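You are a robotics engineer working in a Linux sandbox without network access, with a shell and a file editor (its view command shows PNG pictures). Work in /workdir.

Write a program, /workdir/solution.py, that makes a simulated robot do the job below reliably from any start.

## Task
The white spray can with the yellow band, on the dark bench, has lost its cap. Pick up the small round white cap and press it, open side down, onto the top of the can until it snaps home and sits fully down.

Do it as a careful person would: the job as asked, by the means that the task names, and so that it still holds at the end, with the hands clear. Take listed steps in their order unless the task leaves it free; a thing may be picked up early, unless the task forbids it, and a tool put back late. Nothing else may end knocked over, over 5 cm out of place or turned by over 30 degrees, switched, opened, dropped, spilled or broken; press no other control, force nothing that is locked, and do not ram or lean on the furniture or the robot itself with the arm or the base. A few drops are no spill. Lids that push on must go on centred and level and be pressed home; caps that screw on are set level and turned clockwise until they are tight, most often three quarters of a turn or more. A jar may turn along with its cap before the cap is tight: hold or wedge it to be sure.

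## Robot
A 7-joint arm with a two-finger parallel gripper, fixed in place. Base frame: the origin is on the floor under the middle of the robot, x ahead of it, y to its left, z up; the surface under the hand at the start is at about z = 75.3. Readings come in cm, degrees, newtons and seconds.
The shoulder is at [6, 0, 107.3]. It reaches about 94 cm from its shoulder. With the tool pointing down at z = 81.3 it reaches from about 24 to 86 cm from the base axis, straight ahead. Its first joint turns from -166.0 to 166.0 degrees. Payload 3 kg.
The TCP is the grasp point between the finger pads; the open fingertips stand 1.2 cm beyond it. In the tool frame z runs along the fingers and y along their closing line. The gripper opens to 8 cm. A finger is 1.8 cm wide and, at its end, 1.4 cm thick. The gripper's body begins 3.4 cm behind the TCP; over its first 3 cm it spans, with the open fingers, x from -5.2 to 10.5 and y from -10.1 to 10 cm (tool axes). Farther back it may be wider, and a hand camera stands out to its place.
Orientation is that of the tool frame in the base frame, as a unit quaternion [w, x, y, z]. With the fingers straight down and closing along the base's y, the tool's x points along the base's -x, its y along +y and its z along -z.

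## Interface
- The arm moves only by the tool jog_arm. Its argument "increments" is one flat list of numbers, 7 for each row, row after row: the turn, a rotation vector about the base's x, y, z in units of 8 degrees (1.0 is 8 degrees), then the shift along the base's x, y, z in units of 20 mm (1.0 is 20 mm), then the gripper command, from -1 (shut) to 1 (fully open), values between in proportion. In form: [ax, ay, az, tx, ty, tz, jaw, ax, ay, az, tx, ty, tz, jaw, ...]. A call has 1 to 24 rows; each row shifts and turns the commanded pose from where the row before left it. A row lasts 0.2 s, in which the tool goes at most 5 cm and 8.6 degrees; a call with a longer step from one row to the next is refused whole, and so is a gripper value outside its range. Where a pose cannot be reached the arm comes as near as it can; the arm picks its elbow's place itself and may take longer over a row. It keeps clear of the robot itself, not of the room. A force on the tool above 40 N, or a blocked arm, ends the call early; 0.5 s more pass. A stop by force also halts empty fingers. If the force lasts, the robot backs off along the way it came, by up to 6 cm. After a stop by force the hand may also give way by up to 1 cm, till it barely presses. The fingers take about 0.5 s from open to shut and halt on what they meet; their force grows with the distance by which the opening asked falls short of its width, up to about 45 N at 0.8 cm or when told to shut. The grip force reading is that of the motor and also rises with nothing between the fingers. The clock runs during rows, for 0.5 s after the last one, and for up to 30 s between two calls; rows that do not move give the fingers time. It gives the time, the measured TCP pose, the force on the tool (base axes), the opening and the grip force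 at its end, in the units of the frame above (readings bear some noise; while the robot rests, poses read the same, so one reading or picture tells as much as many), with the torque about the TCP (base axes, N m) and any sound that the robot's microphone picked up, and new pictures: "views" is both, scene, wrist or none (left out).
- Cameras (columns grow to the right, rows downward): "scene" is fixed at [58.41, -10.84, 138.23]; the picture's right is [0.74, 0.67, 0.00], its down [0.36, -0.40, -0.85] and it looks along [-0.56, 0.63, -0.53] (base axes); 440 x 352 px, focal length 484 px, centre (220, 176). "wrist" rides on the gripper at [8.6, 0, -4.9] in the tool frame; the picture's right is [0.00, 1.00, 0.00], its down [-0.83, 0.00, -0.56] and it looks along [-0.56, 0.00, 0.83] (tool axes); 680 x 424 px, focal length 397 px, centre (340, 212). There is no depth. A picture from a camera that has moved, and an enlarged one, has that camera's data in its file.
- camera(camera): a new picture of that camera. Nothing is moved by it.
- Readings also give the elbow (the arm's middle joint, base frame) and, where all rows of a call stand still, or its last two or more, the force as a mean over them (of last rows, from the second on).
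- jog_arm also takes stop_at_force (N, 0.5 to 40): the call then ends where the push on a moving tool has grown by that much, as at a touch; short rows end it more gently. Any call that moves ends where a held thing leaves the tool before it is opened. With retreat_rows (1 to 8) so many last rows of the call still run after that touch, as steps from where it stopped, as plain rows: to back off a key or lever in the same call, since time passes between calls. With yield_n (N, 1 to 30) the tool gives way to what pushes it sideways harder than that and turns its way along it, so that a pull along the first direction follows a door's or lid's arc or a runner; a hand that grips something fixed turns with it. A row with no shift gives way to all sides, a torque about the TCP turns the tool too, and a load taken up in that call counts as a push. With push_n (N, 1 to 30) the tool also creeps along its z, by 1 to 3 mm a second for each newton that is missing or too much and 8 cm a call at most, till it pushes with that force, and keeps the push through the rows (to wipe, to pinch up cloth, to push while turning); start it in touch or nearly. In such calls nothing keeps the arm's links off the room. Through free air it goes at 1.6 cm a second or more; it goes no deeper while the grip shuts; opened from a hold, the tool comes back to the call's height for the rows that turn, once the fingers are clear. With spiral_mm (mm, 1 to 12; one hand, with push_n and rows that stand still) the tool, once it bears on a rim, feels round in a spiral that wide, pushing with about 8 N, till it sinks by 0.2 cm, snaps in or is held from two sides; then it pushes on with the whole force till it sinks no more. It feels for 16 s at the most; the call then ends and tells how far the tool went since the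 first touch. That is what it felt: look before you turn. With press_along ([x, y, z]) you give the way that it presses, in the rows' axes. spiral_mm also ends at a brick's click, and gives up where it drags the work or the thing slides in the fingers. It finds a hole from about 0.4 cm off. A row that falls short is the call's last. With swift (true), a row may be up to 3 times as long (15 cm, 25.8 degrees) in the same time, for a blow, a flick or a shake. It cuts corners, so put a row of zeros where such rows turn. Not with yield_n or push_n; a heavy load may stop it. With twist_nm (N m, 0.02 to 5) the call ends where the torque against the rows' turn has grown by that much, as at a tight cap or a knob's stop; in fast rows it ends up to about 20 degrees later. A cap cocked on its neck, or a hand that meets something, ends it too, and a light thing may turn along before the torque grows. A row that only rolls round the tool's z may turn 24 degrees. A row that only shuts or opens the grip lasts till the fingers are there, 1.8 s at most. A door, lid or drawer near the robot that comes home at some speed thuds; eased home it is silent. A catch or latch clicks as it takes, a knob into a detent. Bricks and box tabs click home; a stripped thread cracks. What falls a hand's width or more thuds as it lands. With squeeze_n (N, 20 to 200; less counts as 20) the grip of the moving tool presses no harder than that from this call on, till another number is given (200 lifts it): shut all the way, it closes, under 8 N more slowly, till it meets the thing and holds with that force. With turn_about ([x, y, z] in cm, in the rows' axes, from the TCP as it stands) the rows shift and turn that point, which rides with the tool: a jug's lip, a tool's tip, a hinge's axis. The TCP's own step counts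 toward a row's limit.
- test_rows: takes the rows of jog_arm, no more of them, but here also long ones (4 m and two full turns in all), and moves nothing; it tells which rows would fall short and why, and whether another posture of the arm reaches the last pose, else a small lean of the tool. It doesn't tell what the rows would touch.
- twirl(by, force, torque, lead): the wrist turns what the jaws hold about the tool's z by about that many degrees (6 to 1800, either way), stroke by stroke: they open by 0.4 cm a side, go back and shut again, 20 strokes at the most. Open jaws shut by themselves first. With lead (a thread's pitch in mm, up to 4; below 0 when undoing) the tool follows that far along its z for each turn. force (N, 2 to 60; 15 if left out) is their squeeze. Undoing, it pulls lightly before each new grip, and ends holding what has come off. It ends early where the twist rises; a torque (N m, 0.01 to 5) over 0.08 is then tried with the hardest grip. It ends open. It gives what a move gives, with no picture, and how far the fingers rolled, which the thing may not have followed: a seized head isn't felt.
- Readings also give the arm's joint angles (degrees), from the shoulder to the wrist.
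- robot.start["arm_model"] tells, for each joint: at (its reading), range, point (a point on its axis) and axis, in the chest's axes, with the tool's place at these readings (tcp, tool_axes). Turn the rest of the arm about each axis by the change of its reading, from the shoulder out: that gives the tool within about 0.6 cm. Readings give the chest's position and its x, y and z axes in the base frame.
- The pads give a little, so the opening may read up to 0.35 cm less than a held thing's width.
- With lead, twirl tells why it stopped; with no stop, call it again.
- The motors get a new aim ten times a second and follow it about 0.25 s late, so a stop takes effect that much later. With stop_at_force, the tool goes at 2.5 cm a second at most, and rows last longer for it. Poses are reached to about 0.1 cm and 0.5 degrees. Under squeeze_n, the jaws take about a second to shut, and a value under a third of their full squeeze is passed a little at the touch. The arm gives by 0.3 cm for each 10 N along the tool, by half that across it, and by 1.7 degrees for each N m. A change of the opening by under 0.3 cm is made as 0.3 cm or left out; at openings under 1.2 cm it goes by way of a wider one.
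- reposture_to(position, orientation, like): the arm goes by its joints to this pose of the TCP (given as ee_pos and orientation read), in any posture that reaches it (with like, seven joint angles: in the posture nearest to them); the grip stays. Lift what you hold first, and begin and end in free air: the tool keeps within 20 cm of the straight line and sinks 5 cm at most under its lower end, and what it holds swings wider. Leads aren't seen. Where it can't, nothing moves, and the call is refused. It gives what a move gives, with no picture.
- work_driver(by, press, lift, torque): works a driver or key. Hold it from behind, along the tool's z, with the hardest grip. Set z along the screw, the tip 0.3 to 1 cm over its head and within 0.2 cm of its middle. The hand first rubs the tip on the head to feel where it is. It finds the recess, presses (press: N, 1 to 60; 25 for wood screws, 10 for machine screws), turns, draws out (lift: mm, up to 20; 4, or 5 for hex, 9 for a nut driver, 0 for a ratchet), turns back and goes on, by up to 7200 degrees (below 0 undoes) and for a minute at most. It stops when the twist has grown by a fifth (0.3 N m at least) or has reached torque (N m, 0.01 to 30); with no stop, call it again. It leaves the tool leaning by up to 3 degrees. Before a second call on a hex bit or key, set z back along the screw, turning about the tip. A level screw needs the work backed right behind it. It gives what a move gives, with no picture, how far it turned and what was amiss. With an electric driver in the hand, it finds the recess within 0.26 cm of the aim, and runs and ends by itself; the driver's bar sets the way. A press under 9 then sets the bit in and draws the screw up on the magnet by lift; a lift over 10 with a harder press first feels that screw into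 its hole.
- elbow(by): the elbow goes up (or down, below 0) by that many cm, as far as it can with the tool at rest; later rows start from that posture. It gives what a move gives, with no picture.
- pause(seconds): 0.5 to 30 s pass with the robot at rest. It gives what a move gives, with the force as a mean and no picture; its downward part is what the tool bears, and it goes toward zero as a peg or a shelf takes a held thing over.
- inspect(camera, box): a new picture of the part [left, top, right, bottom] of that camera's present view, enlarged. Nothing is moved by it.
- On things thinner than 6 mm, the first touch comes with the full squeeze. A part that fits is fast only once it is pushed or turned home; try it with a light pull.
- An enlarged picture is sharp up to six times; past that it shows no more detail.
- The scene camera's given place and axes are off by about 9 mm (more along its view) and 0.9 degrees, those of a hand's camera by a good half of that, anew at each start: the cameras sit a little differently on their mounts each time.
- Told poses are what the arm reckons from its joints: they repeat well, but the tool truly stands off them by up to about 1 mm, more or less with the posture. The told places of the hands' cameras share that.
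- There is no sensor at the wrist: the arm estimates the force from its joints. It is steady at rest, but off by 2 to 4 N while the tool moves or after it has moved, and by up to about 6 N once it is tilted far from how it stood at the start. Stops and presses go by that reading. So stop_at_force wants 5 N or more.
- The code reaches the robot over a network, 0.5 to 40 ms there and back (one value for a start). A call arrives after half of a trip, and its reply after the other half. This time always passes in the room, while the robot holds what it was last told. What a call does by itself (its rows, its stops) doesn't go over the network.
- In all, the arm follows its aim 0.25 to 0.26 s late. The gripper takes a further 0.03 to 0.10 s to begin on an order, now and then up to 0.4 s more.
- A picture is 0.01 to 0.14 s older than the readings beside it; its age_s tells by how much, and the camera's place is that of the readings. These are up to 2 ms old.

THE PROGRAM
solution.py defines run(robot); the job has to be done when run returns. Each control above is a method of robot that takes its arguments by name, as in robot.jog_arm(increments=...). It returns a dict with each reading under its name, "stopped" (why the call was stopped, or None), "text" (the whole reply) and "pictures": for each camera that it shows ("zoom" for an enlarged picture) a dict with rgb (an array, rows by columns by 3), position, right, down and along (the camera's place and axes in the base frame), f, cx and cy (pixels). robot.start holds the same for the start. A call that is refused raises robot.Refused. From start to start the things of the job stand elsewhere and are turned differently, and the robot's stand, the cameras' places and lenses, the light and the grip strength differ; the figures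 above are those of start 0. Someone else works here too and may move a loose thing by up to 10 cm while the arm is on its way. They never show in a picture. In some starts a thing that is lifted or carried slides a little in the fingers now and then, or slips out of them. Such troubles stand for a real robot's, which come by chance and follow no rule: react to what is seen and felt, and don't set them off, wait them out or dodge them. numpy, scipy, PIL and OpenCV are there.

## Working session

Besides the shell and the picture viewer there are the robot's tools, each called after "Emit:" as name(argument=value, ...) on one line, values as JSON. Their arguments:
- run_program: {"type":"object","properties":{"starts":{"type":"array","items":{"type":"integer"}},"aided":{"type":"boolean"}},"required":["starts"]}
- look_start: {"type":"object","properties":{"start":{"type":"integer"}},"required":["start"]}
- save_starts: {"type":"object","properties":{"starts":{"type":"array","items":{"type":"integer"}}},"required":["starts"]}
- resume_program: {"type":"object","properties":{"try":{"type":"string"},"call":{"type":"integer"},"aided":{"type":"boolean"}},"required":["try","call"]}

Start 0 reads:
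time: 0.0
ee_pos: [16.67, 49.76, 103.86]
orientation: [0.001, 0.001, 1.0, -0.001]
contact_force: [0.0, 0.0, 0.0]
ft_torque: [0.0, 0.0, 0.0]
width: 8.0
gripper_force: 0.0
joint angles: [77.6, -4.5, 0.3, 128.8, -0.2, 55.7, 78.2]
elbow: [7.19, 5.59, 139.38]
chest position: [-0.0, -0.01, 107.31]
chest axes: [[1.0, 0.0, 0.0], [0.0, 1.0, 0.0], [0.0, 0.0, 1.0]]
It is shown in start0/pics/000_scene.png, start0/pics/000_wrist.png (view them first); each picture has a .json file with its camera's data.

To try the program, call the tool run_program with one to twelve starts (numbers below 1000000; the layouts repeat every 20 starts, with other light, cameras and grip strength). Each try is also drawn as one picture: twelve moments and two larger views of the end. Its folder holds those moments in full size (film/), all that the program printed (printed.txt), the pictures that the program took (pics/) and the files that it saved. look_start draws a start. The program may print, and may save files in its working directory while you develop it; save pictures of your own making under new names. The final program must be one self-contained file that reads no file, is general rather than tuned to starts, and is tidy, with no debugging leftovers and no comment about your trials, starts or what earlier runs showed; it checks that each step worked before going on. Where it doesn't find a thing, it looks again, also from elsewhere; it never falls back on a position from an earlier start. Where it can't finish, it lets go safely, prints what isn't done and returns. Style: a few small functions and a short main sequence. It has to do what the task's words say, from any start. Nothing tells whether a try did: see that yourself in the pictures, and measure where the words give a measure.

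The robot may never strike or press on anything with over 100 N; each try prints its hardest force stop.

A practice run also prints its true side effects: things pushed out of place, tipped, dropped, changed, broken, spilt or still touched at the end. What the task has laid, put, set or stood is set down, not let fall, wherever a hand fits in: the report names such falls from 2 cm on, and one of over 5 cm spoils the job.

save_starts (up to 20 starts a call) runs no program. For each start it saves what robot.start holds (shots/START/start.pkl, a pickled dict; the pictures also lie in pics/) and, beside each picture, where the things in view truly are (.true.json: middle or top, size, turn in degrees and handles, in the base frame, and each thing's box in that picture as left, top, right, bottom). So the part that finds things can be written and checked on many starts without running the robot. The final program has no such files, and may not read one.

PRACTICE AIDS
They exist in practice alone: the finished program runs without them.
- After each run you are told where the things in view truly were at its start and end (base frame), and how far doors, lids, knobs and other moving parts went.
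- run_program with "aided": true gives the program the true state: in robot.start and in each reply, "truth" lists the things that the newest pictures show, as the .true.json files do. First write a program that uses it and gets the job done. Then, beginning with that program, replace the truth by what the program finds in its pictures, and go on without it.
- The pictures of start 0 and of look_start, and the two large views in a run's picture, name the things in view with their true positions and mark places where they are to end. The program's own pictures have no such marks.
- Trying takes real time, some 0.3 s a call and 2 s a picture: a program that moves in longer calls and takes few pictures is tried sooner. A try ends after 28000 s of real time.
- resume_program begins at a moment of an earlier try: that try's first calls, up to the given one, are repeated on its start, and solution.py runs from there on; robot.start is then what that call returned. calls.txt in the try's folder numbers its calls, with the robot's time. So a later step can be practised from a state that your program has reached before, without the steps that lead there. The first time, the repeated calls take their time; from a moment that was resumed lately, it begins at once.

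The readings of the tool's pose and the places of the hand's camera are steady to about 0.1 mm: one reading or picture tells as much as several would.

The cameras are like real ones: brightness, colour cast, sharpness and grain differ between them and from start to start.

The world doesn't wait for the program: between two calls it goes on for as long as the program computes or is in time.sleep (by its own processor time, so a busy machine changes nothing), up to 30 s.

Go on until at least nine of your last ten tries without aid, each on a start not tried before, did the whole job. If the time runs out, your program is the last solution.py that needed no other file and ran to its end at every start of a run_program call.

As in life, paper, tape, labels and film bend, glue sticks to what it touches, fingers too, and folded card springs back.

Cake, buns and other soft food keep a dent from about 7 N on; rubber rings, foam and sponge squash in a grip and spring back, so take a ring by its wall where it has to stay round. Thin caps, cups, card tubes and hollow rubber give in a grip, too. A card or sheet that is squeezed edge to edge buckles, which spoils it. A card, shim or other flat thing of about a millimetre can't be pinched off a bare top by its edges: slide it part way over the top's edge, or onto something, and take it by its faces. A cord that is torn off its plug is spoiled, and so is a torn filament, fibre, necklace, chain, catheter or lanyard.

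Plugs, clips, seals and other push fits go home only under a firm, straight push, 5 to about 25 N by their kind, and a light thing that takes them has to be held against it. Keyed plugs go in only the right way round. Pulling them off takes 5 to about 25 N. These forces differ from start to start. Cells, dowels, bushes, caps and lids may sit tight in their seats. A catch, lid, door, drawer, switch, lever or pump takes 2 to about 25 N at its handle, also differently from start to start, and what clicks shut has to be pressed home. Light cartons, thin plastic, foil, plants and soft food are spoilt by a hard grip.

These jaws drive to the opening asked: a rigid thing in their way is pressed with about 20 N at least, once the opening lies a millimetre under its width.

```bash
cd /workdir; ls -laR . | head -50; cat start0/pics/*.json
```

```text
.:
total 16
drwxr-xr-x  4 agent agent 4096 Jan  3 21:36 .
drwxr-xr-x 22 root  root  4096 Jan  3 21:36 ..
drwxr-xr-x  2 agent agent 4096 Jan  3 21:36 pics
drwxr-xr-x  3 agent agent 4096 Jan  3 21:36 start0

./pics:
total 8
drwxr-xr-x 2 agent agent 4096 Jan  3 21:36 .
drwxr-xr-x 4 agent agent 4096 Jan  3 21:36 ..

./start0:
total 12
drwxr-xr-x 3 agent agent 4096 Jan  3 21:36 .
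drwxr-xr-x 4 agent agent 4096 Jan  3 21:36 ..
drwxr-xr-x 2 agent agent 4096 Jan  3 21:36 pics

./start0/pics:
total 588
drwxr-xr-x 2 agent agent   4096 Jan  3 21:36 .
drwxr-xr-x 3 agent agent   4096 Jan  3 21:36 ..
-rw-r--r-- 1 agent agent    196 Jan  1  1970 000_scene.json
-rw-r--r-- 1 agent agent 249644 Jan  1  1970 000_scene.png
-rw-r--r-- 1 agent agent    191 Jan  1  1970 000_wrist.json
-rw-r--r-- 1 agent agent 332720 Jan  1  1970 000_wrist.png
{"position": [58.41, -10.84, 138.23], "right": [0.7439, 0.6683, 0.0], "down": [0.3573, -0.3978, -0.8451], "along": [-0.5647, 0.6287, -0.5347], "f": 483.6, "cx": 220.0, "cy": 176.0, "age_s": 0.109}{"position": [7.97, 49.89, 108.73], "right": [0.0023, 1.0, -0.0023], "down": [0.826, -0.0006, 0.5637], "along": [0.5637, -0.0031, -0.826], "f": 397.0, "cx": 340.0, "cy": 212.0, "age_s": 0.04}
```

View /workdir/start0/pics/000_scene.png

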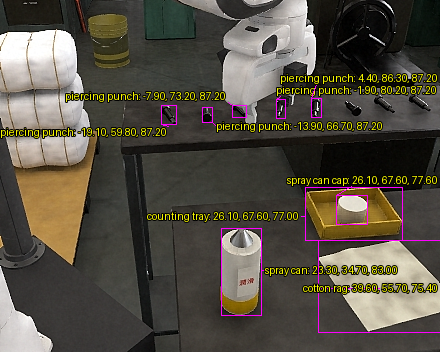

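View /workdir/start0/pics/000_wrist.png

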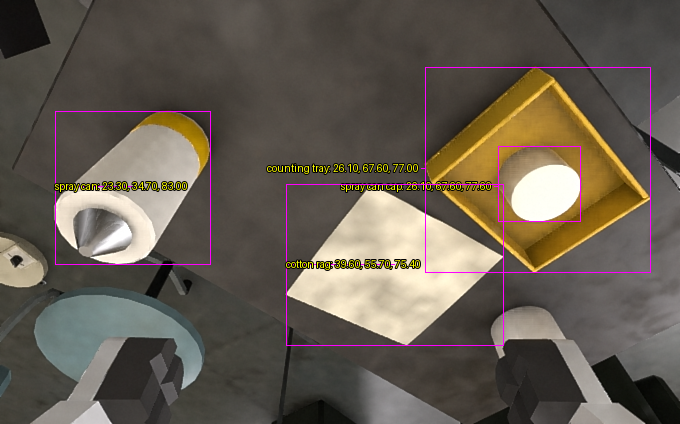

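Emit:
save_starts(starts=[0,1,2,3,4,5,6,7,8,9,10,11,12,13,14,15,16,17,18,19])

```text
shots/0: start.pkl, pics/000_scene.true.json, pics/000_wrist.true.json
shots/1: start.pkl, pics/000_scene.true.json, pics/000_wrist.true.json
shots/2: start.pkl, pics/000_scene.true.json, pics/000_wrist.true.json
shots/3: start.pkl, pics/000_scene.true.json, pics/000_wrist.true.json
shots/4: start.pkl, pics/000_scene.true.json, pics/000_wrist.true.json
shots/5: start.pkl, pics/000_scene.true.json, pics/000_wrist.true.json
shots/6: start.pkl, pics/000_scene.true.json, pics/000_wrist.true.json
shots/7: start.pkl, pics/000_scene.true.json, pics/000_wrist.true.json
shots/8: start.pkl, pics/000_scene.true.json, pics/000_wrist.true.json
shots/9: start.pkl, pics/000_scene.true.json, pics/000_wrist.true.json
shots/10: start.pkl, pics/000_scene.true.json, pics/000_wrist.true.json
shots/11: start.pkl, pics/000_scene.true.json, pics/000_wrist.true.json
shots/12: start.pkl, pics/000_scene.true.json, pics/000_wrist.true.json
shots/13: start.pkl, pics/000_scene.true.json, pics/000_wrist.true.json
shots/14: start.pkl, pics/000_scene.true.json, pics/000_wrist.true.json
shots/15: start.pkl, pics/000_scene.true.json, pics/000_wrist.true.json
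shots/16: start.pkl, pics/000_scene.true.json, pics/000_wrist.true.json
shots/17: start.pkl, pics/000_scene.true.json, pics/000_wrist.true.json
shots/18: start.pkl, pics/000_scene.true.json, pics/000_wrist.true.json
shots/19: start.pkl, pics/000_scene.true.json, pics/000_wrist.true.json
```

```bash
cd /workdir; ls shots/0 shots/0/pics; cat shots/0/pics/*.true.json; python3 -c "
import pickle
d=pickle.load(open('shots/0/start.pkl','rb'))
for k,v in d.items():
    if k!='pictures': print(k,repr(v))
for k,v in d['pictures'].items(): print(k,{a:(b if a!='rgb' else b.shape) for a,b in v.items()})
"; nproc; python3 -V; python3 -c "import cv2,scipy,numpy;print(cv2.__version__,scipy.__version__,numpy.__version__)"; pip list 2>/dev/null
```

```text
shots/0:
pics
start.pkl

shots/0/pics:
000_scene.json
000_scene.png
000_scene.true.json
000_wrist.json
000_wrist.png
000_wrist.true.json
{"time_s": 0.0, "things": [{"name": "spray can", "centre": [23.3, 34.7, 83.0], "size": [6.2, 6.2, 15.5], "yaw": 58.0, "tilt": 0, "foot_top_z": [75.3, 90.8], "box": [221, 228, 261, 315]}, {"name": "spray can cap", "centre": [26.1, 67.6, 77.6], "size": [5.9, 5.8, 3.7], "yaw": 48.0, "tilt": 0, "foot_top_z": [75.7, 79.4], "box": [336, 195, 367, 224]}, {"name": "counting tray", "centre": [26.1, 67.6, 77.0], "size": [16.0, 12.0, 3.5], "yaw": 48.0, "tilt": 0, "foot_top_z": [75.3, 78.8], "box": [305, 187, 402, 240]}, {"name": "cotton rag", "centre": [39.6, 55.7, 75.4], "corners": [[36.6, 67.7, 75.4], [27.5, 52.8, 75.4], [42.6, 43.4, 75.4], [51.8, 58.6, 75.4]], "top_z": 75.8, "own_corners": [[42.6, 43.4, 75.4], [51.8, 58.6, 75.4], [36.6, 67.7, 75.4], [27.5, 52.8, 75.4]], "lies_open": 1.0, "box": [318, 240, 440, 332]}, {"name": "piercing punch", "centre": [-13.9, 66.7, 87.2], "size": [2.4, 2.3, 6.8], "yaw": -155.0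, "tilt": 95, "foot_top_z": [85.5, 89.0], "box": [202, 107, 212, 122]}, {"name": "piercing punch", "centre": [-7.9, 73.2, 87.2], "size": [2.4, 2.3, 6.8], "yaw": 48.0, "tilt": 95, "foot_top_z": [85.5, 89.0], "box": [232, 105, 246, 117]}, {"name": "piercing punch", "centre": [-1.9, 80.2, 87.2], "size": [2.4, 2.3, 6.8], "yaw": 8.0, "tilt": 95, "foot_top_z": [85.5, 89.0], "box": [276, 99, 285, 118]}, {"name": "piercing punch", "centre": [-19.1, 59.8, 87.2], "size": [2.4, 2.3, 6.8], "yaw": 43.0, "tilt": 95, "foot_top_z": [85.5, 89.0], "box": [161, 105, 176, 124]}, {"name": "piercing punch", "centre": [4.4, 86.3, 87.2], "size": [2.4, 2.3, 6.8], "yaw": 8.0, "tilt": 95, "foot_top_z": [85.5, 89.0], "box": [311, 98, 321, 117]}]}{"time_s": 0.0, "things": [{"name": "spray can", "centre": [23.3, 34.7, 83.0], "size": [6.2, 6.2, 15.5], "yaw": 58.0, "tilt": 0, "foot_top_z": [75.3, 90.8], "box": [55, 111, 210, 264]}, {"name": "spray can cap", "centre": [26.1, 67.6, 77.6], "size": [5.9, 5.8, 3.7], "yaw": 48.0, "tilt": 0, "foot_top_z": [75.7, 79.4], "box": [498, 146, 580, 221]}, {"name": "counting tray", "centre": [26.1, 67.6, 77.0], "size": [16.0, 12.0, 3.5], "yaw": 48.0, "tilt": 0, "foot_top_z": [75.3, 78.8], "box": [425, 67, 650, 272]}, {"name": "cotton rag", "centre": [39.6, 55.7, 75.4], "corners": [[36.6, 67.7, 75.4], [27.5, 52.8, 75.4], [42.6, 43.4, 75.4], [51.8, 58.6, 75.4]], "top_z": 75.8, "own_corners": [[42.6, 43.4, 75.4], [51.8, 58.6, 75.4], [36.6, 67.7, 75.4], [27.5, 52.8, 75.4]], "lies_open": 1.0, "box": [286, 184, 503, 345]}, {"name": "piercing punch", "centre": [-13.9, 66.7, 87.2], "size": [2.4, 2.3, 6.8], "yaw": -155.0, "tilt": 95, "foot_top_z": [85.5, 89.0]}, {"name": "piercing punch", "centre": [-7.9, 73.2, 87.2], "size": [2.4, 2.3, 6.8], "yaw": 48.0, "tilt": 95, "foot_top_z":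 [85.5, 89.0]}, {"name": "piercing punch", "centre": [-1.9, 80.2, 87.2], "size": [2.4, 2.3, 6.8], "yaw": 8.0, "tilt": 95, "foot_top_z": [85.5, 89.0]}, {"name": "piercing punch", "centre": [-19.1, 59.8, 87.2], "size": [2.4, 2.3, 6.8], "yaw": 43.0, "tilt": 95, "foot_top_z": [85.5, 89.0]}, {"name": "piercing punch", "centre": [4.4, 86.3, 87.2], "size": [2.4, 2.3, 6.8], "yaw": 8.0, "tilt": 95, "foot_top_z": [85.5, 89.0]}]}stopped None
text 'time: 0.0\nee_pos: [16.67, 49.76, 103.86]\norientation: [0.001, 0.001, 1.0, -0.001]\ncontact_force: [0.0, 0.0, 0.0]\nft_torque: [0.0, 0.0, 0.0]\nwidth: 8.0\ngripper_force: 0.0\njoint angles: [77.6, -4.5, 0.3, 128.8, -0.2, 55.7, 78.2]\nelbow: [7.19, 5.59, 139.38]\nchest position: [-0.0, -0.01, 107.31]\nchest axes: [[1.0, 0.0, 0.0], [0.0, 1.0, 0.0], [0.0, 0.0, 1.0]]'
time 0.0
ee_pos [16.67, 49.76, 103.86]
orientation [0.001, 0.001, 1.0, -0.001]
contact_force [0.0, 0.0, 0.0]
ft_torque [0.0, 0.0, 0.0]
width 8.0
gripper_force 0.0
joint angles [77.6, -4.5, 0.3, 128.8, -0.2, 55.7, 78.2]
elbow [7.19, 5.59, 139.38]
chest position [-0.0, -0.01, 107.31]
chest axes [[1.0, 0.0, 0.0], [0.0, 1.0, 0.0], [0.0, 0.0, 1.0]]
arm_model {'at': [77.63, -4.46, 0.31, 128.82, -0.18, 55.75, 78.16], 'range': [[-164.0, 164.0], [-99.0, 99.0], [-164.0, 164.0], [6.0, 174.0], [-164.0, 164.0], [-33.0, 179.0], [-209.0, 119.0]], 'point': [[6.0, 0.0, 0.0], [6.0, 0.0, 0.0], [5.47, -2.4, 31.5], [7.19, 5.64, 32.15], [14.79, 41.19, 17.28], [14.79, 41.19, 17.28], [16.64, 49.78, 6.57]], 'axis': [[0.0, 0.0, 1.0], [-0.9768, 0.2141, 0.0], [-0.0167, -0.076, 0.997], [-0.9779, 0.2089, -0.0004], [0.1727, 0.8072, -0.5644], [-0.9783, 0.2072, -0.0029], [0.0025, -0.0025, -1.0]], 'slides': [False, False, False, False, False, False, False], 'tcp': [16.67, 49.75, -3.43], 'tool_axes': [[-1.0, 0.0021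, -0.0025], [0.0022, 1.0, -0.0025], [0.0025, -0.0025, -1.0]]}
scene {'position': array([ 58.41, -10.84, 138.23]), 'right': array([0.7439, 0.6683, 0.    ]), 'down': array([ 0.3573, -0.3978, -0.8451]), 'along': array([-0.5647,  0.6287, -0.5347]), 'f': 483.6, 'cx': 220.0, 'cy': 176.0, 'age_s': 0.109, 'rgb': (352, 440, 3)}
wrist {'position': array([  7.97,  49.89, 108.73]), 'right': array([ 0.0023,  1.    , -0.0023]), 'down': array([ 8.260e-01, -6.000e-04,  5.637e-01]), 'along': array([ 0.5637, -0.0031, -0.826 ]), 'f': 397.0, 'cx': 340.0, 'cy': 212.0, 'age_s': 0.04, 'rgb': (424, 680, 3)}
2
Python 3.13.15
4.12.0 1.16.1 2.3.5
```

```bash
cd /workdir; cat > dump.py <<'E'
import pickle,json,numpy as np,sys
from PIL import Image
for s in range(20):
    d=pickle.load(open(f'shots/{s}/start.pkl','rb'))
    t=json.load(open(f'shots/{s}/pics/000_wrist.true.json'))
    print(s,d['ee_pos'],d['orientation'],d['joint angles'],d['chest position'],d['pictures']['scene']['position'],d['pictures']['scene']['f'],d['pictures']['wrist']['f'])
    for th in t['things']:
        if th['name']!='piercing punch': print('    ',th['name'],th['centre'],th.get('size'),th.get('yaw'),th.get('tilt'),th.get('foot_top_z'),th.get('box'))
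for k in range(5):
    W=Image.new('RGB',(1120,424*4))
    for i in range(4):
        d=pickle.load(open(f'shots/{k*4+i}/start.pkl','rb'))
        W.paste(Image.fromarray(d['pictures']['scene']['rgb']),(0,424*i))
        W.paste(Image.fromarray(d['pictures']['wrist']['rgb']),(440,424*i))
    W.save(f'pics/m{k}.png')
E
python3 dump.py
```

```text
0 [16.67, 49.76, 103.86] [0.001, 0.001, 1.0, -0.001] [77.6, -4.5, 0.3, 128.8, -0.2, 55.7, 78.2] [-0.0, -0.01, 107.31] [ 58.41 -10.84 138.23] 483.6 397.0
     spray can [23.3, 34.7, 83.0] [6.2, 6.2, 15.5] 58.0 0 [75.3, 90.8] [55, 111, 210, 264]
     spray can cap [26.1, 67.6, 77.6] [5.9, 5.8, 3.7] 48.0 0 [75.7, 79.4] [498, 146, 580, 221]
     counting tray [26.1, 67.6, 77.0] [16.0, 12.0, 3.5] 48.0 0 [75.3, 78.8] [425, 67, 650, 272]
     cotton rag [39.6, 55.7, 75.4] None None None None [286, 184, 503, 345]
1 [11.57, 43.5, 112.37] [0.0, 0.0, 1.0, 0.0] [73.5, -21.2, 8.2, 132.9, 3.2, 68.2, 80.0] [0.01, -0.01, 107.3] [ 61.87  52.3  145.3 ] 483.6 397.0
     spray can [6.2, 53.9, 83.0] [6.2, 6.2, 15.5] -105.0 0 [75.3, 90.7] [422, 0, 548, 55]
     spray can cap [19.6, 70.0, 77.6] [5.9, 5.8, 3.7] 50.0 0 [75.7, 79.4] [554, 98, 629, 162]
2 [38.09, 30.7, 112.42] [0.0, 0.0, 1.0, 0.0] [43.6, -20.0, 0.1, 132.0, 0.0, 68.1, 43.7] [0.0, -0.02, 107.3] [-36.84  33.26 149.2 ] 474.0 397.0
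     spray can [19.6, 33.3, 82.7] [6.2, 6.2, 15.5] -139.0 0 [75.0, 90.4] None
     cotton rag [41.1, 49.8, 75.0] None None None None [408, 0, 653, 175]
3 [21.76, 46.41, 105.95] [0.001, -0.001, 1.0, 0.001] [71.0, -9.0, 0.3, 130.7, 0.0, 58.2, 71.2] [-0.01, 0.01, 107.29] [-27.66  42.72 152.8 ] 483.6 397.0
     spray can [16.2, 53.1, 83.7] [6.2, 6.2, 15.5] 42.0 0 [76.0, 91.4] [393, 0, 544, 64]
     spray can cap [28.8, 69.3, 78.2] [5.9, 5.8, 3.7] 43.0 0 [76.4, 80.1] [556, 103, 647, 180]
     cotton rag [41.0, 56.1, 76.0] None None None None [317, 132, 544, 311]
     counting tray [28.8, 69.3, 77.7] [16.0, 12.0, 3.5] 43.0 0 [76.0, 79.5] [486, 16, 680, 237]
4 [-4.05, 47.38, 105.33] [0.0, 0.0, 1.0, 0.0] [42.6, -17.8, 56.5, 131.8, 17.3, 59.4, 88.8] [0.0, 0.01, 107.3] [ 43.03  10.2  157.53] 483.6 397.0
     spray can [25.1, 44.0, 83.4] [6.2, 6.2, 15.5] 110.0 0 [75.7, 91.2] [276, 290, 341, 424]
5 [39.45, -18.8, 108.41] [0.001, -0.002, 1.0, 0.0] [-26.7, -29.7, -2.4, 146.2, -1.3, 63.5, -28.4] [-0.01, 0.0, 107.29] [ 69.59  40.25 160.48] 373.9 397.0
     spray can [41.7, -5.8, 82.2] [6.2, 6.2, 15.5] -75.0 0 [74.5, 89.9] [438, 50, 563, 174]
6 [14.13, 35.42, 113.27] [0.0, 0.0, 1.0, 0.0] [76.0, -35.3, 0.9, 143.1, 0.5, 72.2, 76.6] [0.0, 0.0, 107.3] [ 55.23  82.92 140.94] 451.2 397.0
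     spray can [38.7, 25.7, 83.3] [6.2, 6.2, 15.5] 152.0 0 [75.6, 91.0] [226, 218, 295, 330]
7 [16.76, 33.76, 112.05] [0.0, 0.0, 1.0, 0.0] [71.4, -36.8, 0.8, 146.0, 0.5, 70.9, 71.8] [-0.01, 0.01, 107.3] [-31.42  83.31 146.24] 443.0 397.0
     spray can [3.1, 41.5, 82.4] [6.2, 6.2, 15.5] 43.0 0 [74.7, 90.2] None
8 [39.65, 27.91, 105.97] [-0.001, 0.0, 1.0, -0.001] [37.7, -18.2, 1.9, 140.0, 0.6, 58.4, 39.2] [0.01, 0.01, 107.31] [ 70.81 -12.92 150.  ] 483.6 397.0
     spray can [50.9, 27.8, 82.3] [6.2, 6.2, 15.5] -141.0 0 [74.6, 90.0] [295, 145, 376, 281]
     spray can cap [64.7, 23.6, 76.9] [5.9, 5.8, 3.7] -5.0 0 [75.0, 78.7] [275, 254, 326, 310]
     counting tray [64.7, 23.6, 76.3] [16.0, 12.0, 3.5] -5.0 0 [74.6, 78.1] [246, 213, 353, 335]
9 [3.04, 38.39, 113.74] [0.0, 0.0, 1.0, 0.0] [64.6, -34.8, 24.8, 139.0, 14.5, 73.8, 81.2] [-0.0, 0.01, 107.29] [ 74.58  44.9  143.33] 483.6 397.0
     spray can [14.3, 46.8, 83.2] [6.2, 6.2, 15.5] -80.0 0 [75.5, 91.0] [387, 123, 470, 237]
10 [34.47, 43.03, 105.22] [0.0, -0.001, 1.0, 0.0] [55.9, -4.2, 0.6, 126.4, 0.1, 57.7, 56.4] [0.0, 0.03, 107.29] [-27.41  78.93 146.24] 479.0 397.0
     spray can [16.6, 38.0, 83.3] [6.2, 6.2, 15.5] 93.0 0 [75.6, 91.1] None
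     cotton rag [37.3, 53.4, 75.7] None None None None [320, 0, 605, 216]
     spray can cap [24.3, 65.9, 77.9] [5.9, 5.8, 3.7] 46.0 0 [76.0, 79.7] None
     counting tray [24.3, 65.9, 77.4] [16.0, 12.0, 3.5] 46.0 0 [75.6, 79.1] [591, 0, 680, 76]
     mug [47.6, 71.3, 80.4] [11.6, 7.8, 9.5] 46.0 0 [75.6, 85.1] [568, 156, 680, 282]
11 [34.87, 24.77, 113.01] [0.0, -0.001, 1.0, 0.0] [39.9, -32.0, 0.6, 141.1, 0.4, 70.9, 40.2] [0.01, -0.02, 107.28] [-21.46  67.74 152.91] 448.3 397.0
     spray can [29.9, 27.6, 81.7] [6.2, 6.2, 15.5] -18.0 0 [74.0, 89.5] [330, 0, 424, 63]
12 [-4.74, 48.26, 110.92] [0.0, -0.001, 1.0, 0.0] [40.7, -20.3, 56.3, 124.4, 18.1, 68.3, 88.2] [0.0, 0.0, 107.3] [ 59.38  50.87 160.76] 483.1 397.0
     spray can [13.3, 40.1, 83.2] [6.2, 6.2, 15.5] 111.0 0 [75.4, 90.9] [226, 185, 303, 305]
13 [-5.65, 45.53, 105.49] [0.0, 0.0, 1.0, 0.0] [53.8, -18.3, 48.0, 134.3, 15.8, 59.2, 92.1] [-0.01, 0.0, 107.31] [ 16.34 110.16 138.5 ] 478.3 397.0
     spray can [32.2, 35.9, 83.4] [6.2, 6.2, 15.5] 16.0 0 [75.7, 91.2] [227, 338, 293, 424]
14 [9.26, 51.96, 106.64] [0.0, 0.0, 1.0, -0.001] [78.7, -4.2, 7.5, 124.2, 0.7, 60.1, 85.9] [-0.01, 0.01, 107.3] [112.22  44.73 161.97] 483.6 397.0
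     spray can [34.0, 35.1, 82.1] [6.2, 6.2, 15.5] 176.0 0 [74.3, 89.8] [132, 248, 225, 375]
     spray can cap [29.8, 67.8, 76.6] [5.9, 5.8, 3.7] 40.0 0 [74.7, 78.5] [445, 218, 506, 278]
     counting tray [29.8, 67.8, 76.1] [16.0, 12.0, 3.5] 40.0 0 [74.3, 77.8] [389, 161, 558, 315]
15 [5.15, 50.87, 107.53] [0.0, 0.0, 1.0, -0.001] [66.9, -7.3, 23.3, 125.7, 3.3, 61.1, 88.5] [0.01, -0.01, 107.3] [ 55.48  23.28 145.57] 483.6 397.0
     spray can [12.2, 54.5, 82.2] [6.2, 6.2, 15.5] -112.0 0 [74.5, 90.0] [343, 94, 427, 222]
     spray can cap [24.8, 65.4, 76.8] [5.9, 5.8, 3.7] 47.0 0 [74.9, 78.6] [434, 204, 493, 263]
     counting tray [24.8, 65.4, 76.2] [16.0, 12.0, 3.5] 47.0 0 [74.5, 78.0] [377, 149, 549, 300]
16 [12.98, 43.03, 107.79] [0.0, -0.001, 1.0, 0.0] [79.1, -19.6, 1.6, 138.5, 0.6, 61.1, 80.3] [-0.01, 0.0, 107.31] [ 52.13  -4.7  153.33] 477.5 397.0
     spray can [20.0, 32.6, 83.6] [6.2, 6.2, 15.5] 110.0 0 [75.9, 91.4] [134, 91, 261, 235]
     spray can cap [24.6, 72.1, 78.2] [5.9, 5.8, 3.7] 48.0 0 [76.3, 80.0] [600, 142, 680, 214]
     cotton rag [38.0, 60.1, 76.0] None None None None [379, 179, 592, 334]
     counting tray [24.6, 72.1, 77.6] [16.0, 12.0, 3.5] 48.0 0 [75.9, 79.4] [533, 67, 680, 263]
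17 [26.66, 40.56, 114.1] [0.0, 0.0, 1.0, 0.0] [73.8, -18.9, -9.7, 128.1, -3.3, 70.5, 65.8] [-0.0, 0.0, 107.3] [ -8.66 100.42 134.13] 483.6 397.0
     spray can [25.6, 45.0, 83.4] [6.2, 6.2, 15.5] -68.0 0 [75.7, 91.1] [350, 0, 441, 103]
     cotton rag [41.7, 55.3, 75.8] None None None None [356, 69, 564, 250]
     spray can cap [28.9, 68.0, 77.9] [5.9, 5.8, 3.7] 45.0 0 [76.1, 79.8] [573, 33, 657, 103]
18 [-13.17, 46.71, 110.2] [0.0, 0.0, 1.0, 0.0] [81.9, -9.9, 28.9, 123.7, 5.2, 65.0, 108.3] [-0.01, 0.0, 107.29] [ 59.06  18.35 159.4 ] 404.6 397.0
     spray can [23.1, 30.4, 82.4] [6.2, 6.2, 15.5] 65.0 0 [74.6, 90.1] [173, 294, 246, 412]
19 [36.2, 31.26, 105.25] [0.0, 0.0, 1.0, 0.0] [45.8, -18.2, 0.2, 141.2, 0.1, 57.0, 45.9] [0.02, -0.03, 107.3] [ 67.69  85.56 140.81] 478.7 397.0
     spray can [18.9, 60.8, 83.0] [6.2, 6.2, 15.5] -68.0 0 [75.3, 90.7] None
     cotton rag [41.9, 55.5, 75.4] None None None None [460, 0, 680, 236]
```

View /workdir/pics/m0.png

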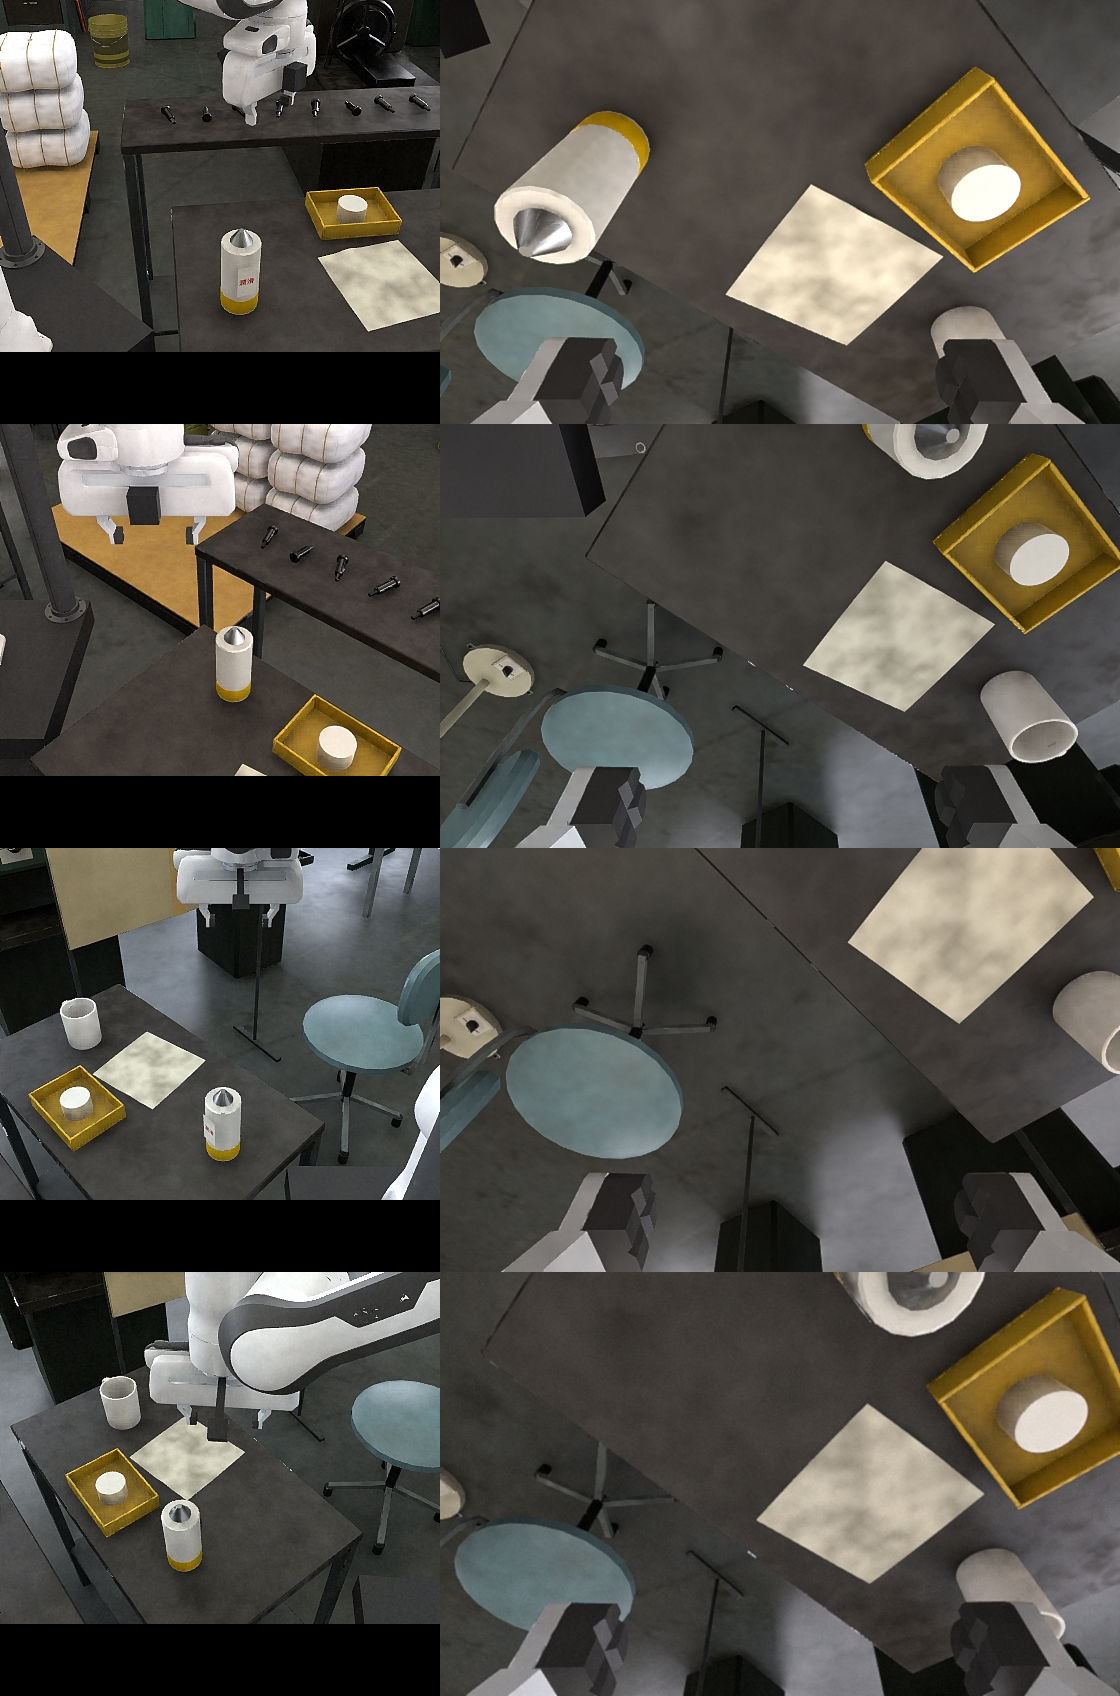

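View /workdir/pics/m1.png

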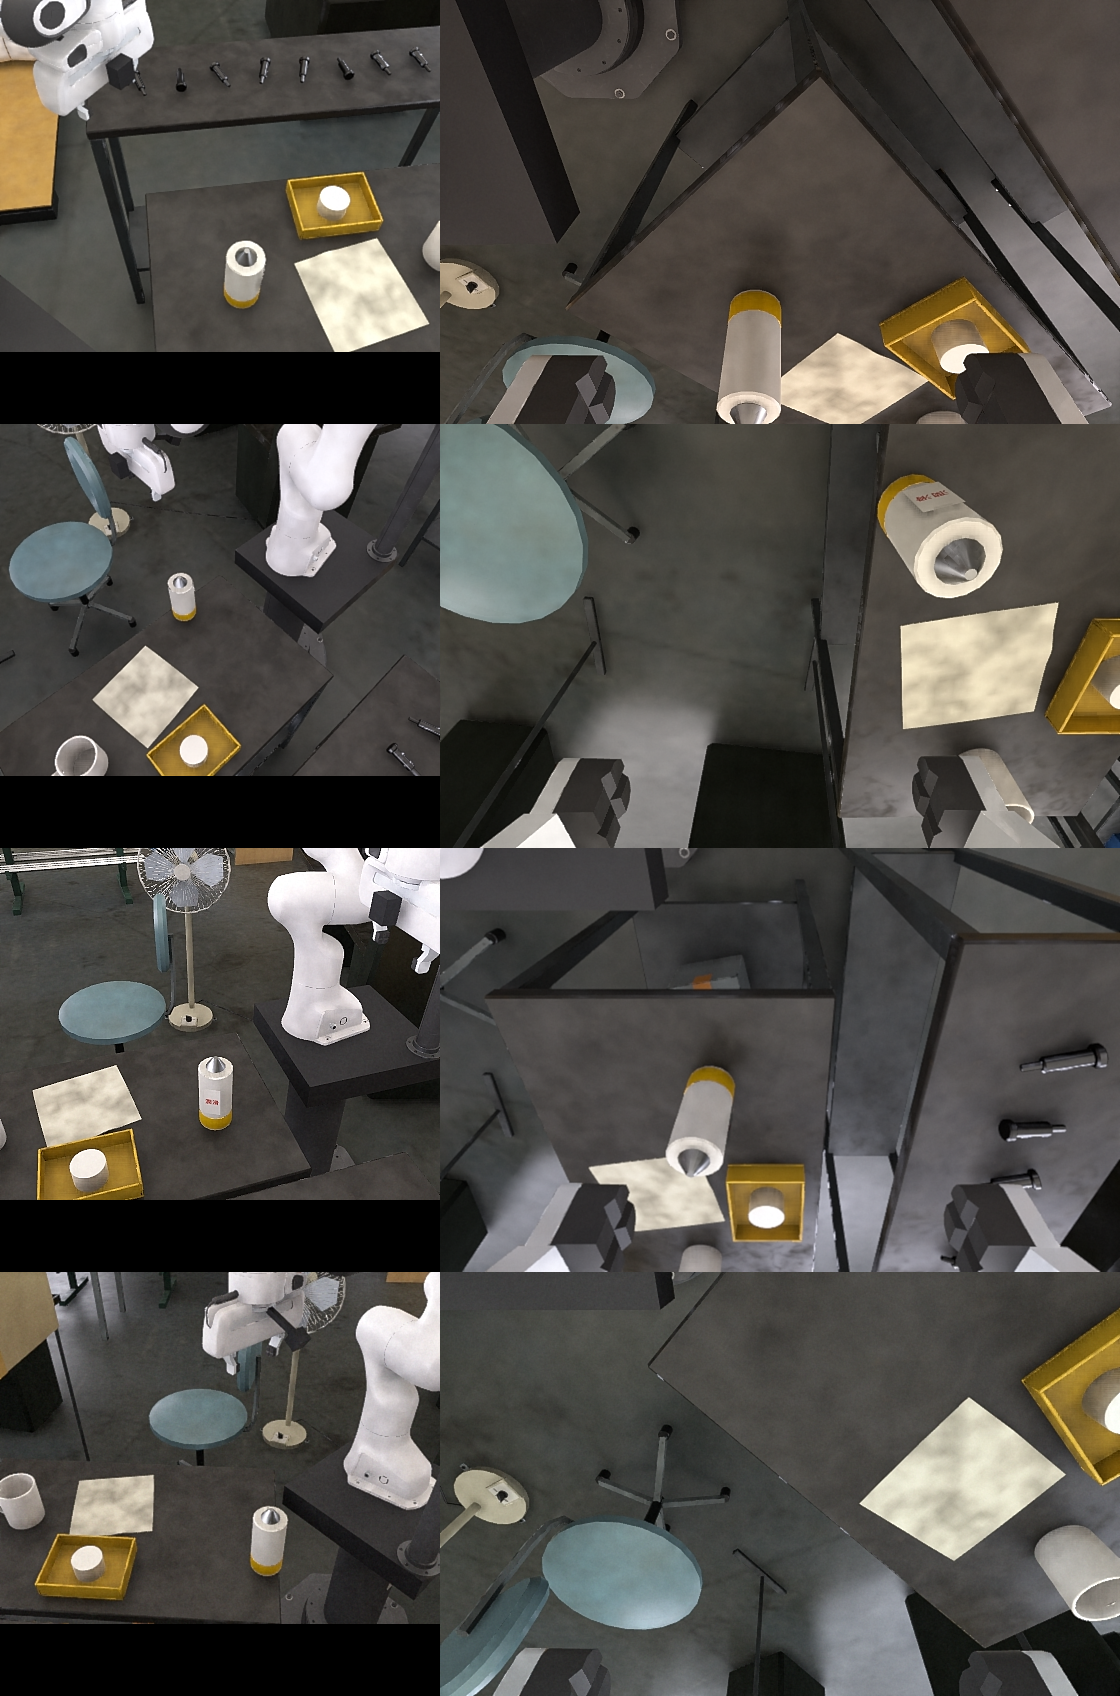

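```bash
cd /workdir; cat > dump2.py <<'E'
import pickle,json,numpy as np,sys
from PIL import Image
W=Image.new('RGB',(440*4,352*3))
for s in range(20):
    d=pickle.load(open(f'shots/{s}/start.pkl','rb'))
    t=json.load(open(f'shots/{s}/pics/000_scene.true.json'))
    print(s,[(th['name'],th['centre'],th.get('box')) for th in t['things'] if th['name']!='piercing punch'])
    if s>=8: W.paste(Image.fromarray(d['pictures']['scene']['rgb']),(440*((s-8)%4),352*((s-8)//4)))
W.save('pics/sc.png')
E
python3 dump2.py
```

```text
0 [('spray can', [23.3, 34.7, 83.0], [221, 228, 261, 315]), ('spray can cap', [26.1, 67.6, 77.6], [336, 195, 367, 224]), ('counting tray', [26.1, 67.6, 77.0], [305, 187, 402, 240]), ('cotton rag', [39.6, 55.7, 75.4], [318, 240, 440, 332])]
1 [('spray can', [6.2, 53.9, 83.0], [216, 202, 253, 278]), ('spray can cap', [19.6, 70.0, 77.6], [316, 302, 357, 347])]
2 [('spray can', [19.6, 33.3, 82.7], [203, 239, 241, 313]), ('cotton rag', [41.1, 49.8, 75.0], [93, 184, 206, 261])]
3 [('spray can', [16.2, 53.1, 83.7], [161, 228, 203, 300]), ('spray can cap', [28.8, 69.3, 78.2], [96, 200, 128, 234]), ('cotton rag', [41.0, 56.1, 76.0], [130, 145, 245, 229]), ('counting tray', [28.8, 69.3, 77.7], [65, 176, 160, 265])]
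4 [('spray can', [25.1, 44.0, 83.4], [224, 241, 266, 308])]
5 [('spray can', [41.7, -5.8, 82.2], [168, 149, 196, 197])]
6 [('spray can', [38.7, 25.7, 83.3], [198, 208, 233, 282])]
7 [('spray can', [3.1, 41.5, 82.4], [250, 234, 288, 304])]
8 [('spray can', [50.9, 27.8, 82.3], [248, 193, 290, 266]), ('spray can cap', [64.7, 23.6, 76.9], [305, 284, 345, 327]), ('counting tray', [64.7, 23.6, 76.3], [262, 249, 389, 352])]
9 [('spray can', [14.3, 46.8, 83.2], [186, 210, 222, 286])]
10 [('spray can', [16.6, 38.0, 83.3], [227, 205, 263, 277]), ('cotton rag', [37.3, 53.4, 75.7], [70, 208, 164, 278]), ('spray can cap', [24.3, 65.9, 77.9], [73, 290, 111, 332]), ('counting tray', [24.3, 65.9, 77.4], [33, 276, 147, 352]), ('mug', [47.6, 71.3, 80.4], [0, 207, 43, 270])]
11 [('spray can', [29.9, 27.6, 81.7], [222, 176, 254, 237])]
12 [('spray can', [13.3, 40.1, 83.2], [171, 180, 207, 242])]
13 [('spray can', [32.2, 35.9, 83.4], [128, 176, 165, 250])]
14 [('spray can', [34.0, 35.1, 82.1], [165, 233, 195, 291]), ('spray can cap', [29.8, 67.8, 76.6], [304, 251, 330, 279]), ('counting tray', [29.8, 67.8, 76.1], [275, 234, 359, 304])]
15 [('spray can', [12.2, 54.5, 82.2], [229, 223, 267, 299]), ('spray can cap', [24.8, 65.4, 76.8], [322, 282, 360, 324]), ('counting tray', [24.8, 65.4, 76.2], [288, 263, 393, 351])]
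16 [('spray can', [20.0, 32.6, 83.6], [204, 248, 244, 322]), ('spray can cap', [24.6, 72.1, 78.2], [346, 185, 377, 216]), ('cotton rag', [38.0, 60.1, 76.0], [326, 233, 440, 326]), ('counting tray', [24.6, 72.1, 77.6], [318, 177, 408, 230])]
17 [('spray can', [25.6, 45.0, 83.4], [199, 194, 238, 279]), ('cotton rag', [41.7, 55.3, 75.8], [53, 228, 173, 310]), ('spray can cap', [28.9, 68.0, 77.9], [91, 314, 134, 352])]
18 [('spray can', [23.1, 30.4, 82.4], [186, 258, 218, 314])]
19 [('spray can', [18.9, 60.8, 83.0], [282, 211, 329, 293]), ('cotton rag', [41.9, 55.5, 75.4], [120, 294, 242, 352])]
```

View /workdir/pics/sc.png

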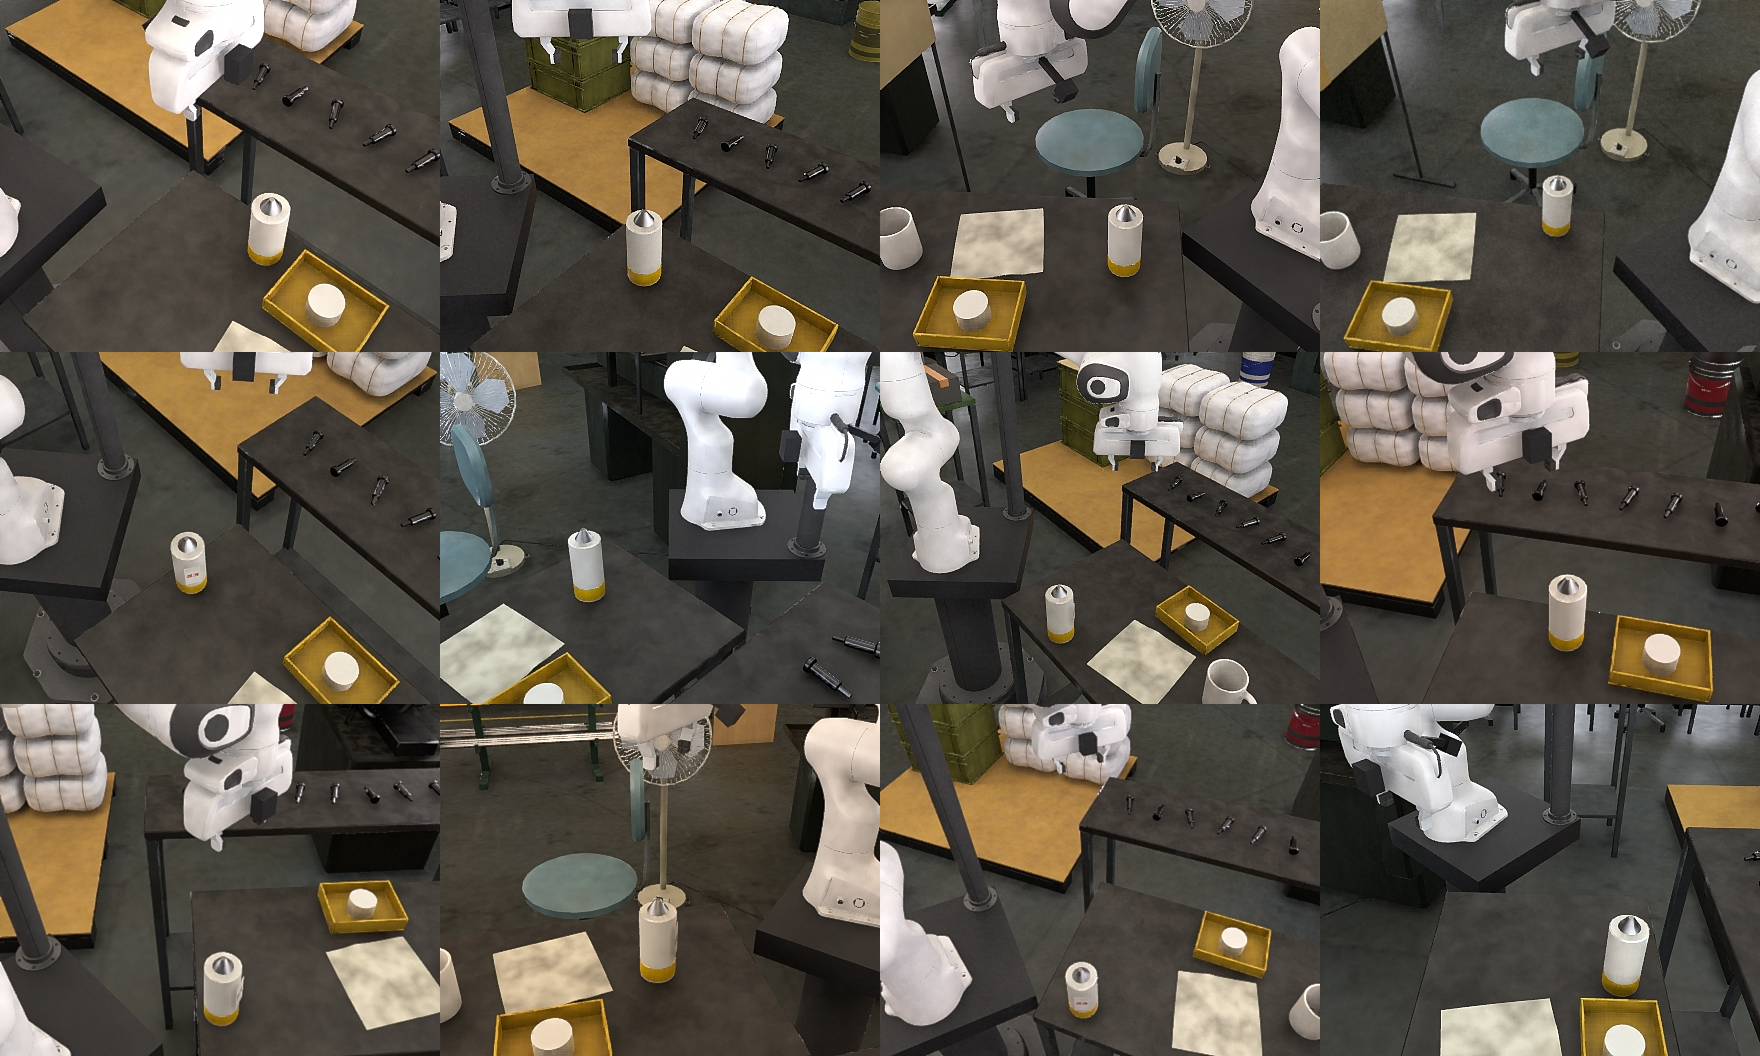

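```bash
cd /workdir; mkdir -p dev; cat > dev/base.py <<'E'
import numpy as np, pickle
from scipy.spatial.transform import Rotation as Rot

def rot_of(r):
    w,x,y,z=r['orientation']; return Rot.from_quat([x,y,z,w])
def down(yaw,pitch=0):
    return Rot.from_euler('z',yaw,degrees=True)*Rot.from_euler('y',180+pitch,degrees=True)
class Arm:
    def __init__(s,robot):
        s.robot=robot; s.last=robot.start; s.jaw=1.0; s.log=[]
        s.p=np.array(s.last['ee_pos']); s.R=rot_of(s.last)
    def move(s,p,R=None,step=4.0,**kw):
        R=s.R if R is None else R
        d=np.array(p)-s.p; rv=(R*s.R.inv()).as_rotvec(degrees=True)
        n=int(max(1,np.ceil(np.linalg.norm(d)/step),np.ceil(np.linalg.norm(rv)/8)))
        row=[*(rv/n/8),*(d/n/2),s.jaw]
        while n>0:
            k=min(n,24); n-=k
            s.jog(row*k,**(kw))
        s.p=np.array(p,float); s.R=R
        if s.last['stopped']: s.p=np.array(s.last['ee_pos'])
        print('   aim',np.round(p,2),'err',np.round(np.array(s.last['ee_pos'])-p,3),np.round((rot_of(s.last)*R.inv()).as_rotvec(degrees=True),2))
        return s.last
    def jog(s,rows,**kw):
        s.last=s.robot.jog_arm(increments=[float(v) for v in rows],**kw)
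        s.note(kw); return s.last
    def note(s,kw):
        print('--',kw,'|',' | '.join(l for l in s.last['text'].split('\n') if not l.startswith(('chest','elbow','truth'))))
        s.log.append(s.last)
    def pic(s,cam,box=None):
        r=s.robot.camera(camera=cam) if box is None else s.robot.inspect(camera=cam,box=[int(b) for b in box])
        s.log.append(r); return list(r['pictures'].values())[0]
    def save(s): pickle.dump(s.log,open('log.pkl','wb'))
def proj(c,P):
    d=np.asarray(P,float)-c['position']; z=d@c['along']
    return np.stack([c['cx']+c['f']*(d@c['right'])/z,c['cy']+c['f']*(d@c['down'])/z],-1)
E
cat > dev/e1.py <<'E'
def run(robot):
    a=Arm(robot)
    print(robot.start.keys()); print(robot.start['truth'])
    T=robot.start['truth']; T=T['things'] if isinstance(T,dict) else T
    T={t['name']:t for t in T}
    can=np.array(T['spray can']['centre']); cap=np.array(T['spray can cap']['centre'])
    top=T['spray can']['foot_top_z'][1]; ct=T['spray can cap']['foot_top_z'][1]
    c=robot.start['pictures']['scene']
    u=proj(c,can); a.pic('scene',[u[0]-50,u[1]-50,u[0]+50,u[1]+50])
    u=proj(c,cap); a.pic('scene',[u[0]-50,u[1]-40,u[0]+50,u[1]+40])
    yaw=48; e=np.array([np.cos(np.radians(yaw)),np.sin(np.radians(yaw)),0])
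    a.move([can[0],can[1],top+10],down(yaw),views='both')
    r=a.move([can[0],can[1],top+4],down(yaw),views='both')
    u=proj(r['pictures']['wrist'],[can[0],can[1],top-2]); a.pic('wrist',[u[0]-110,max(0,u[1]-100),u[0]+110,u[1]+100])
    # side view
    R=down(-40,-45); e=np.array([np.cos(np.radians(-40)),np.sin(np.radians(-40)),0])
    a.move([can[0],can[1],top+14],down(-40))
    r=a.move(np.array([can[0],can[1],top+5])-8*e,R,views='both')
    u=proj(r['pictures']['wrist'],[can[0],can[1],top-2]); a.pic('wrist',[u[0]-110,max(0,u[1]-90),u[0]+110,min(424,u[1]+90)])
    a.move([can[0],can[1],top+14],down(-40))
    a.move([cap[0],cap[1],top+10],down(yaw),views='both')
    r=a.move([cap[0],cap[1],ct+5],down(yaw),views='both')
    u=proj(r['pictures']['wrist'],[cap[0],cap[1],ct]); a.pic('wrist',[u[0]-110,max(0,u[1]-100),u[0]+110,u[1]+100])
    a.move([cap[0],cap[1],ct-1.2],step=2,views='both')
    a.jaw=-1; a.jog([0,0,0,0,0,0,-1]*2,squeeze_n=20,views='both')
    a.move([cap[0],cap[1],top+10],views='both')
    a.move([can[0],can[1],top+10],views='both')
    a.move([can[0],can[1],top+4],views='both')
    a.save()
E
cat dev/base.py dev/e1.py > solution.py
```

```text
(no output)
```

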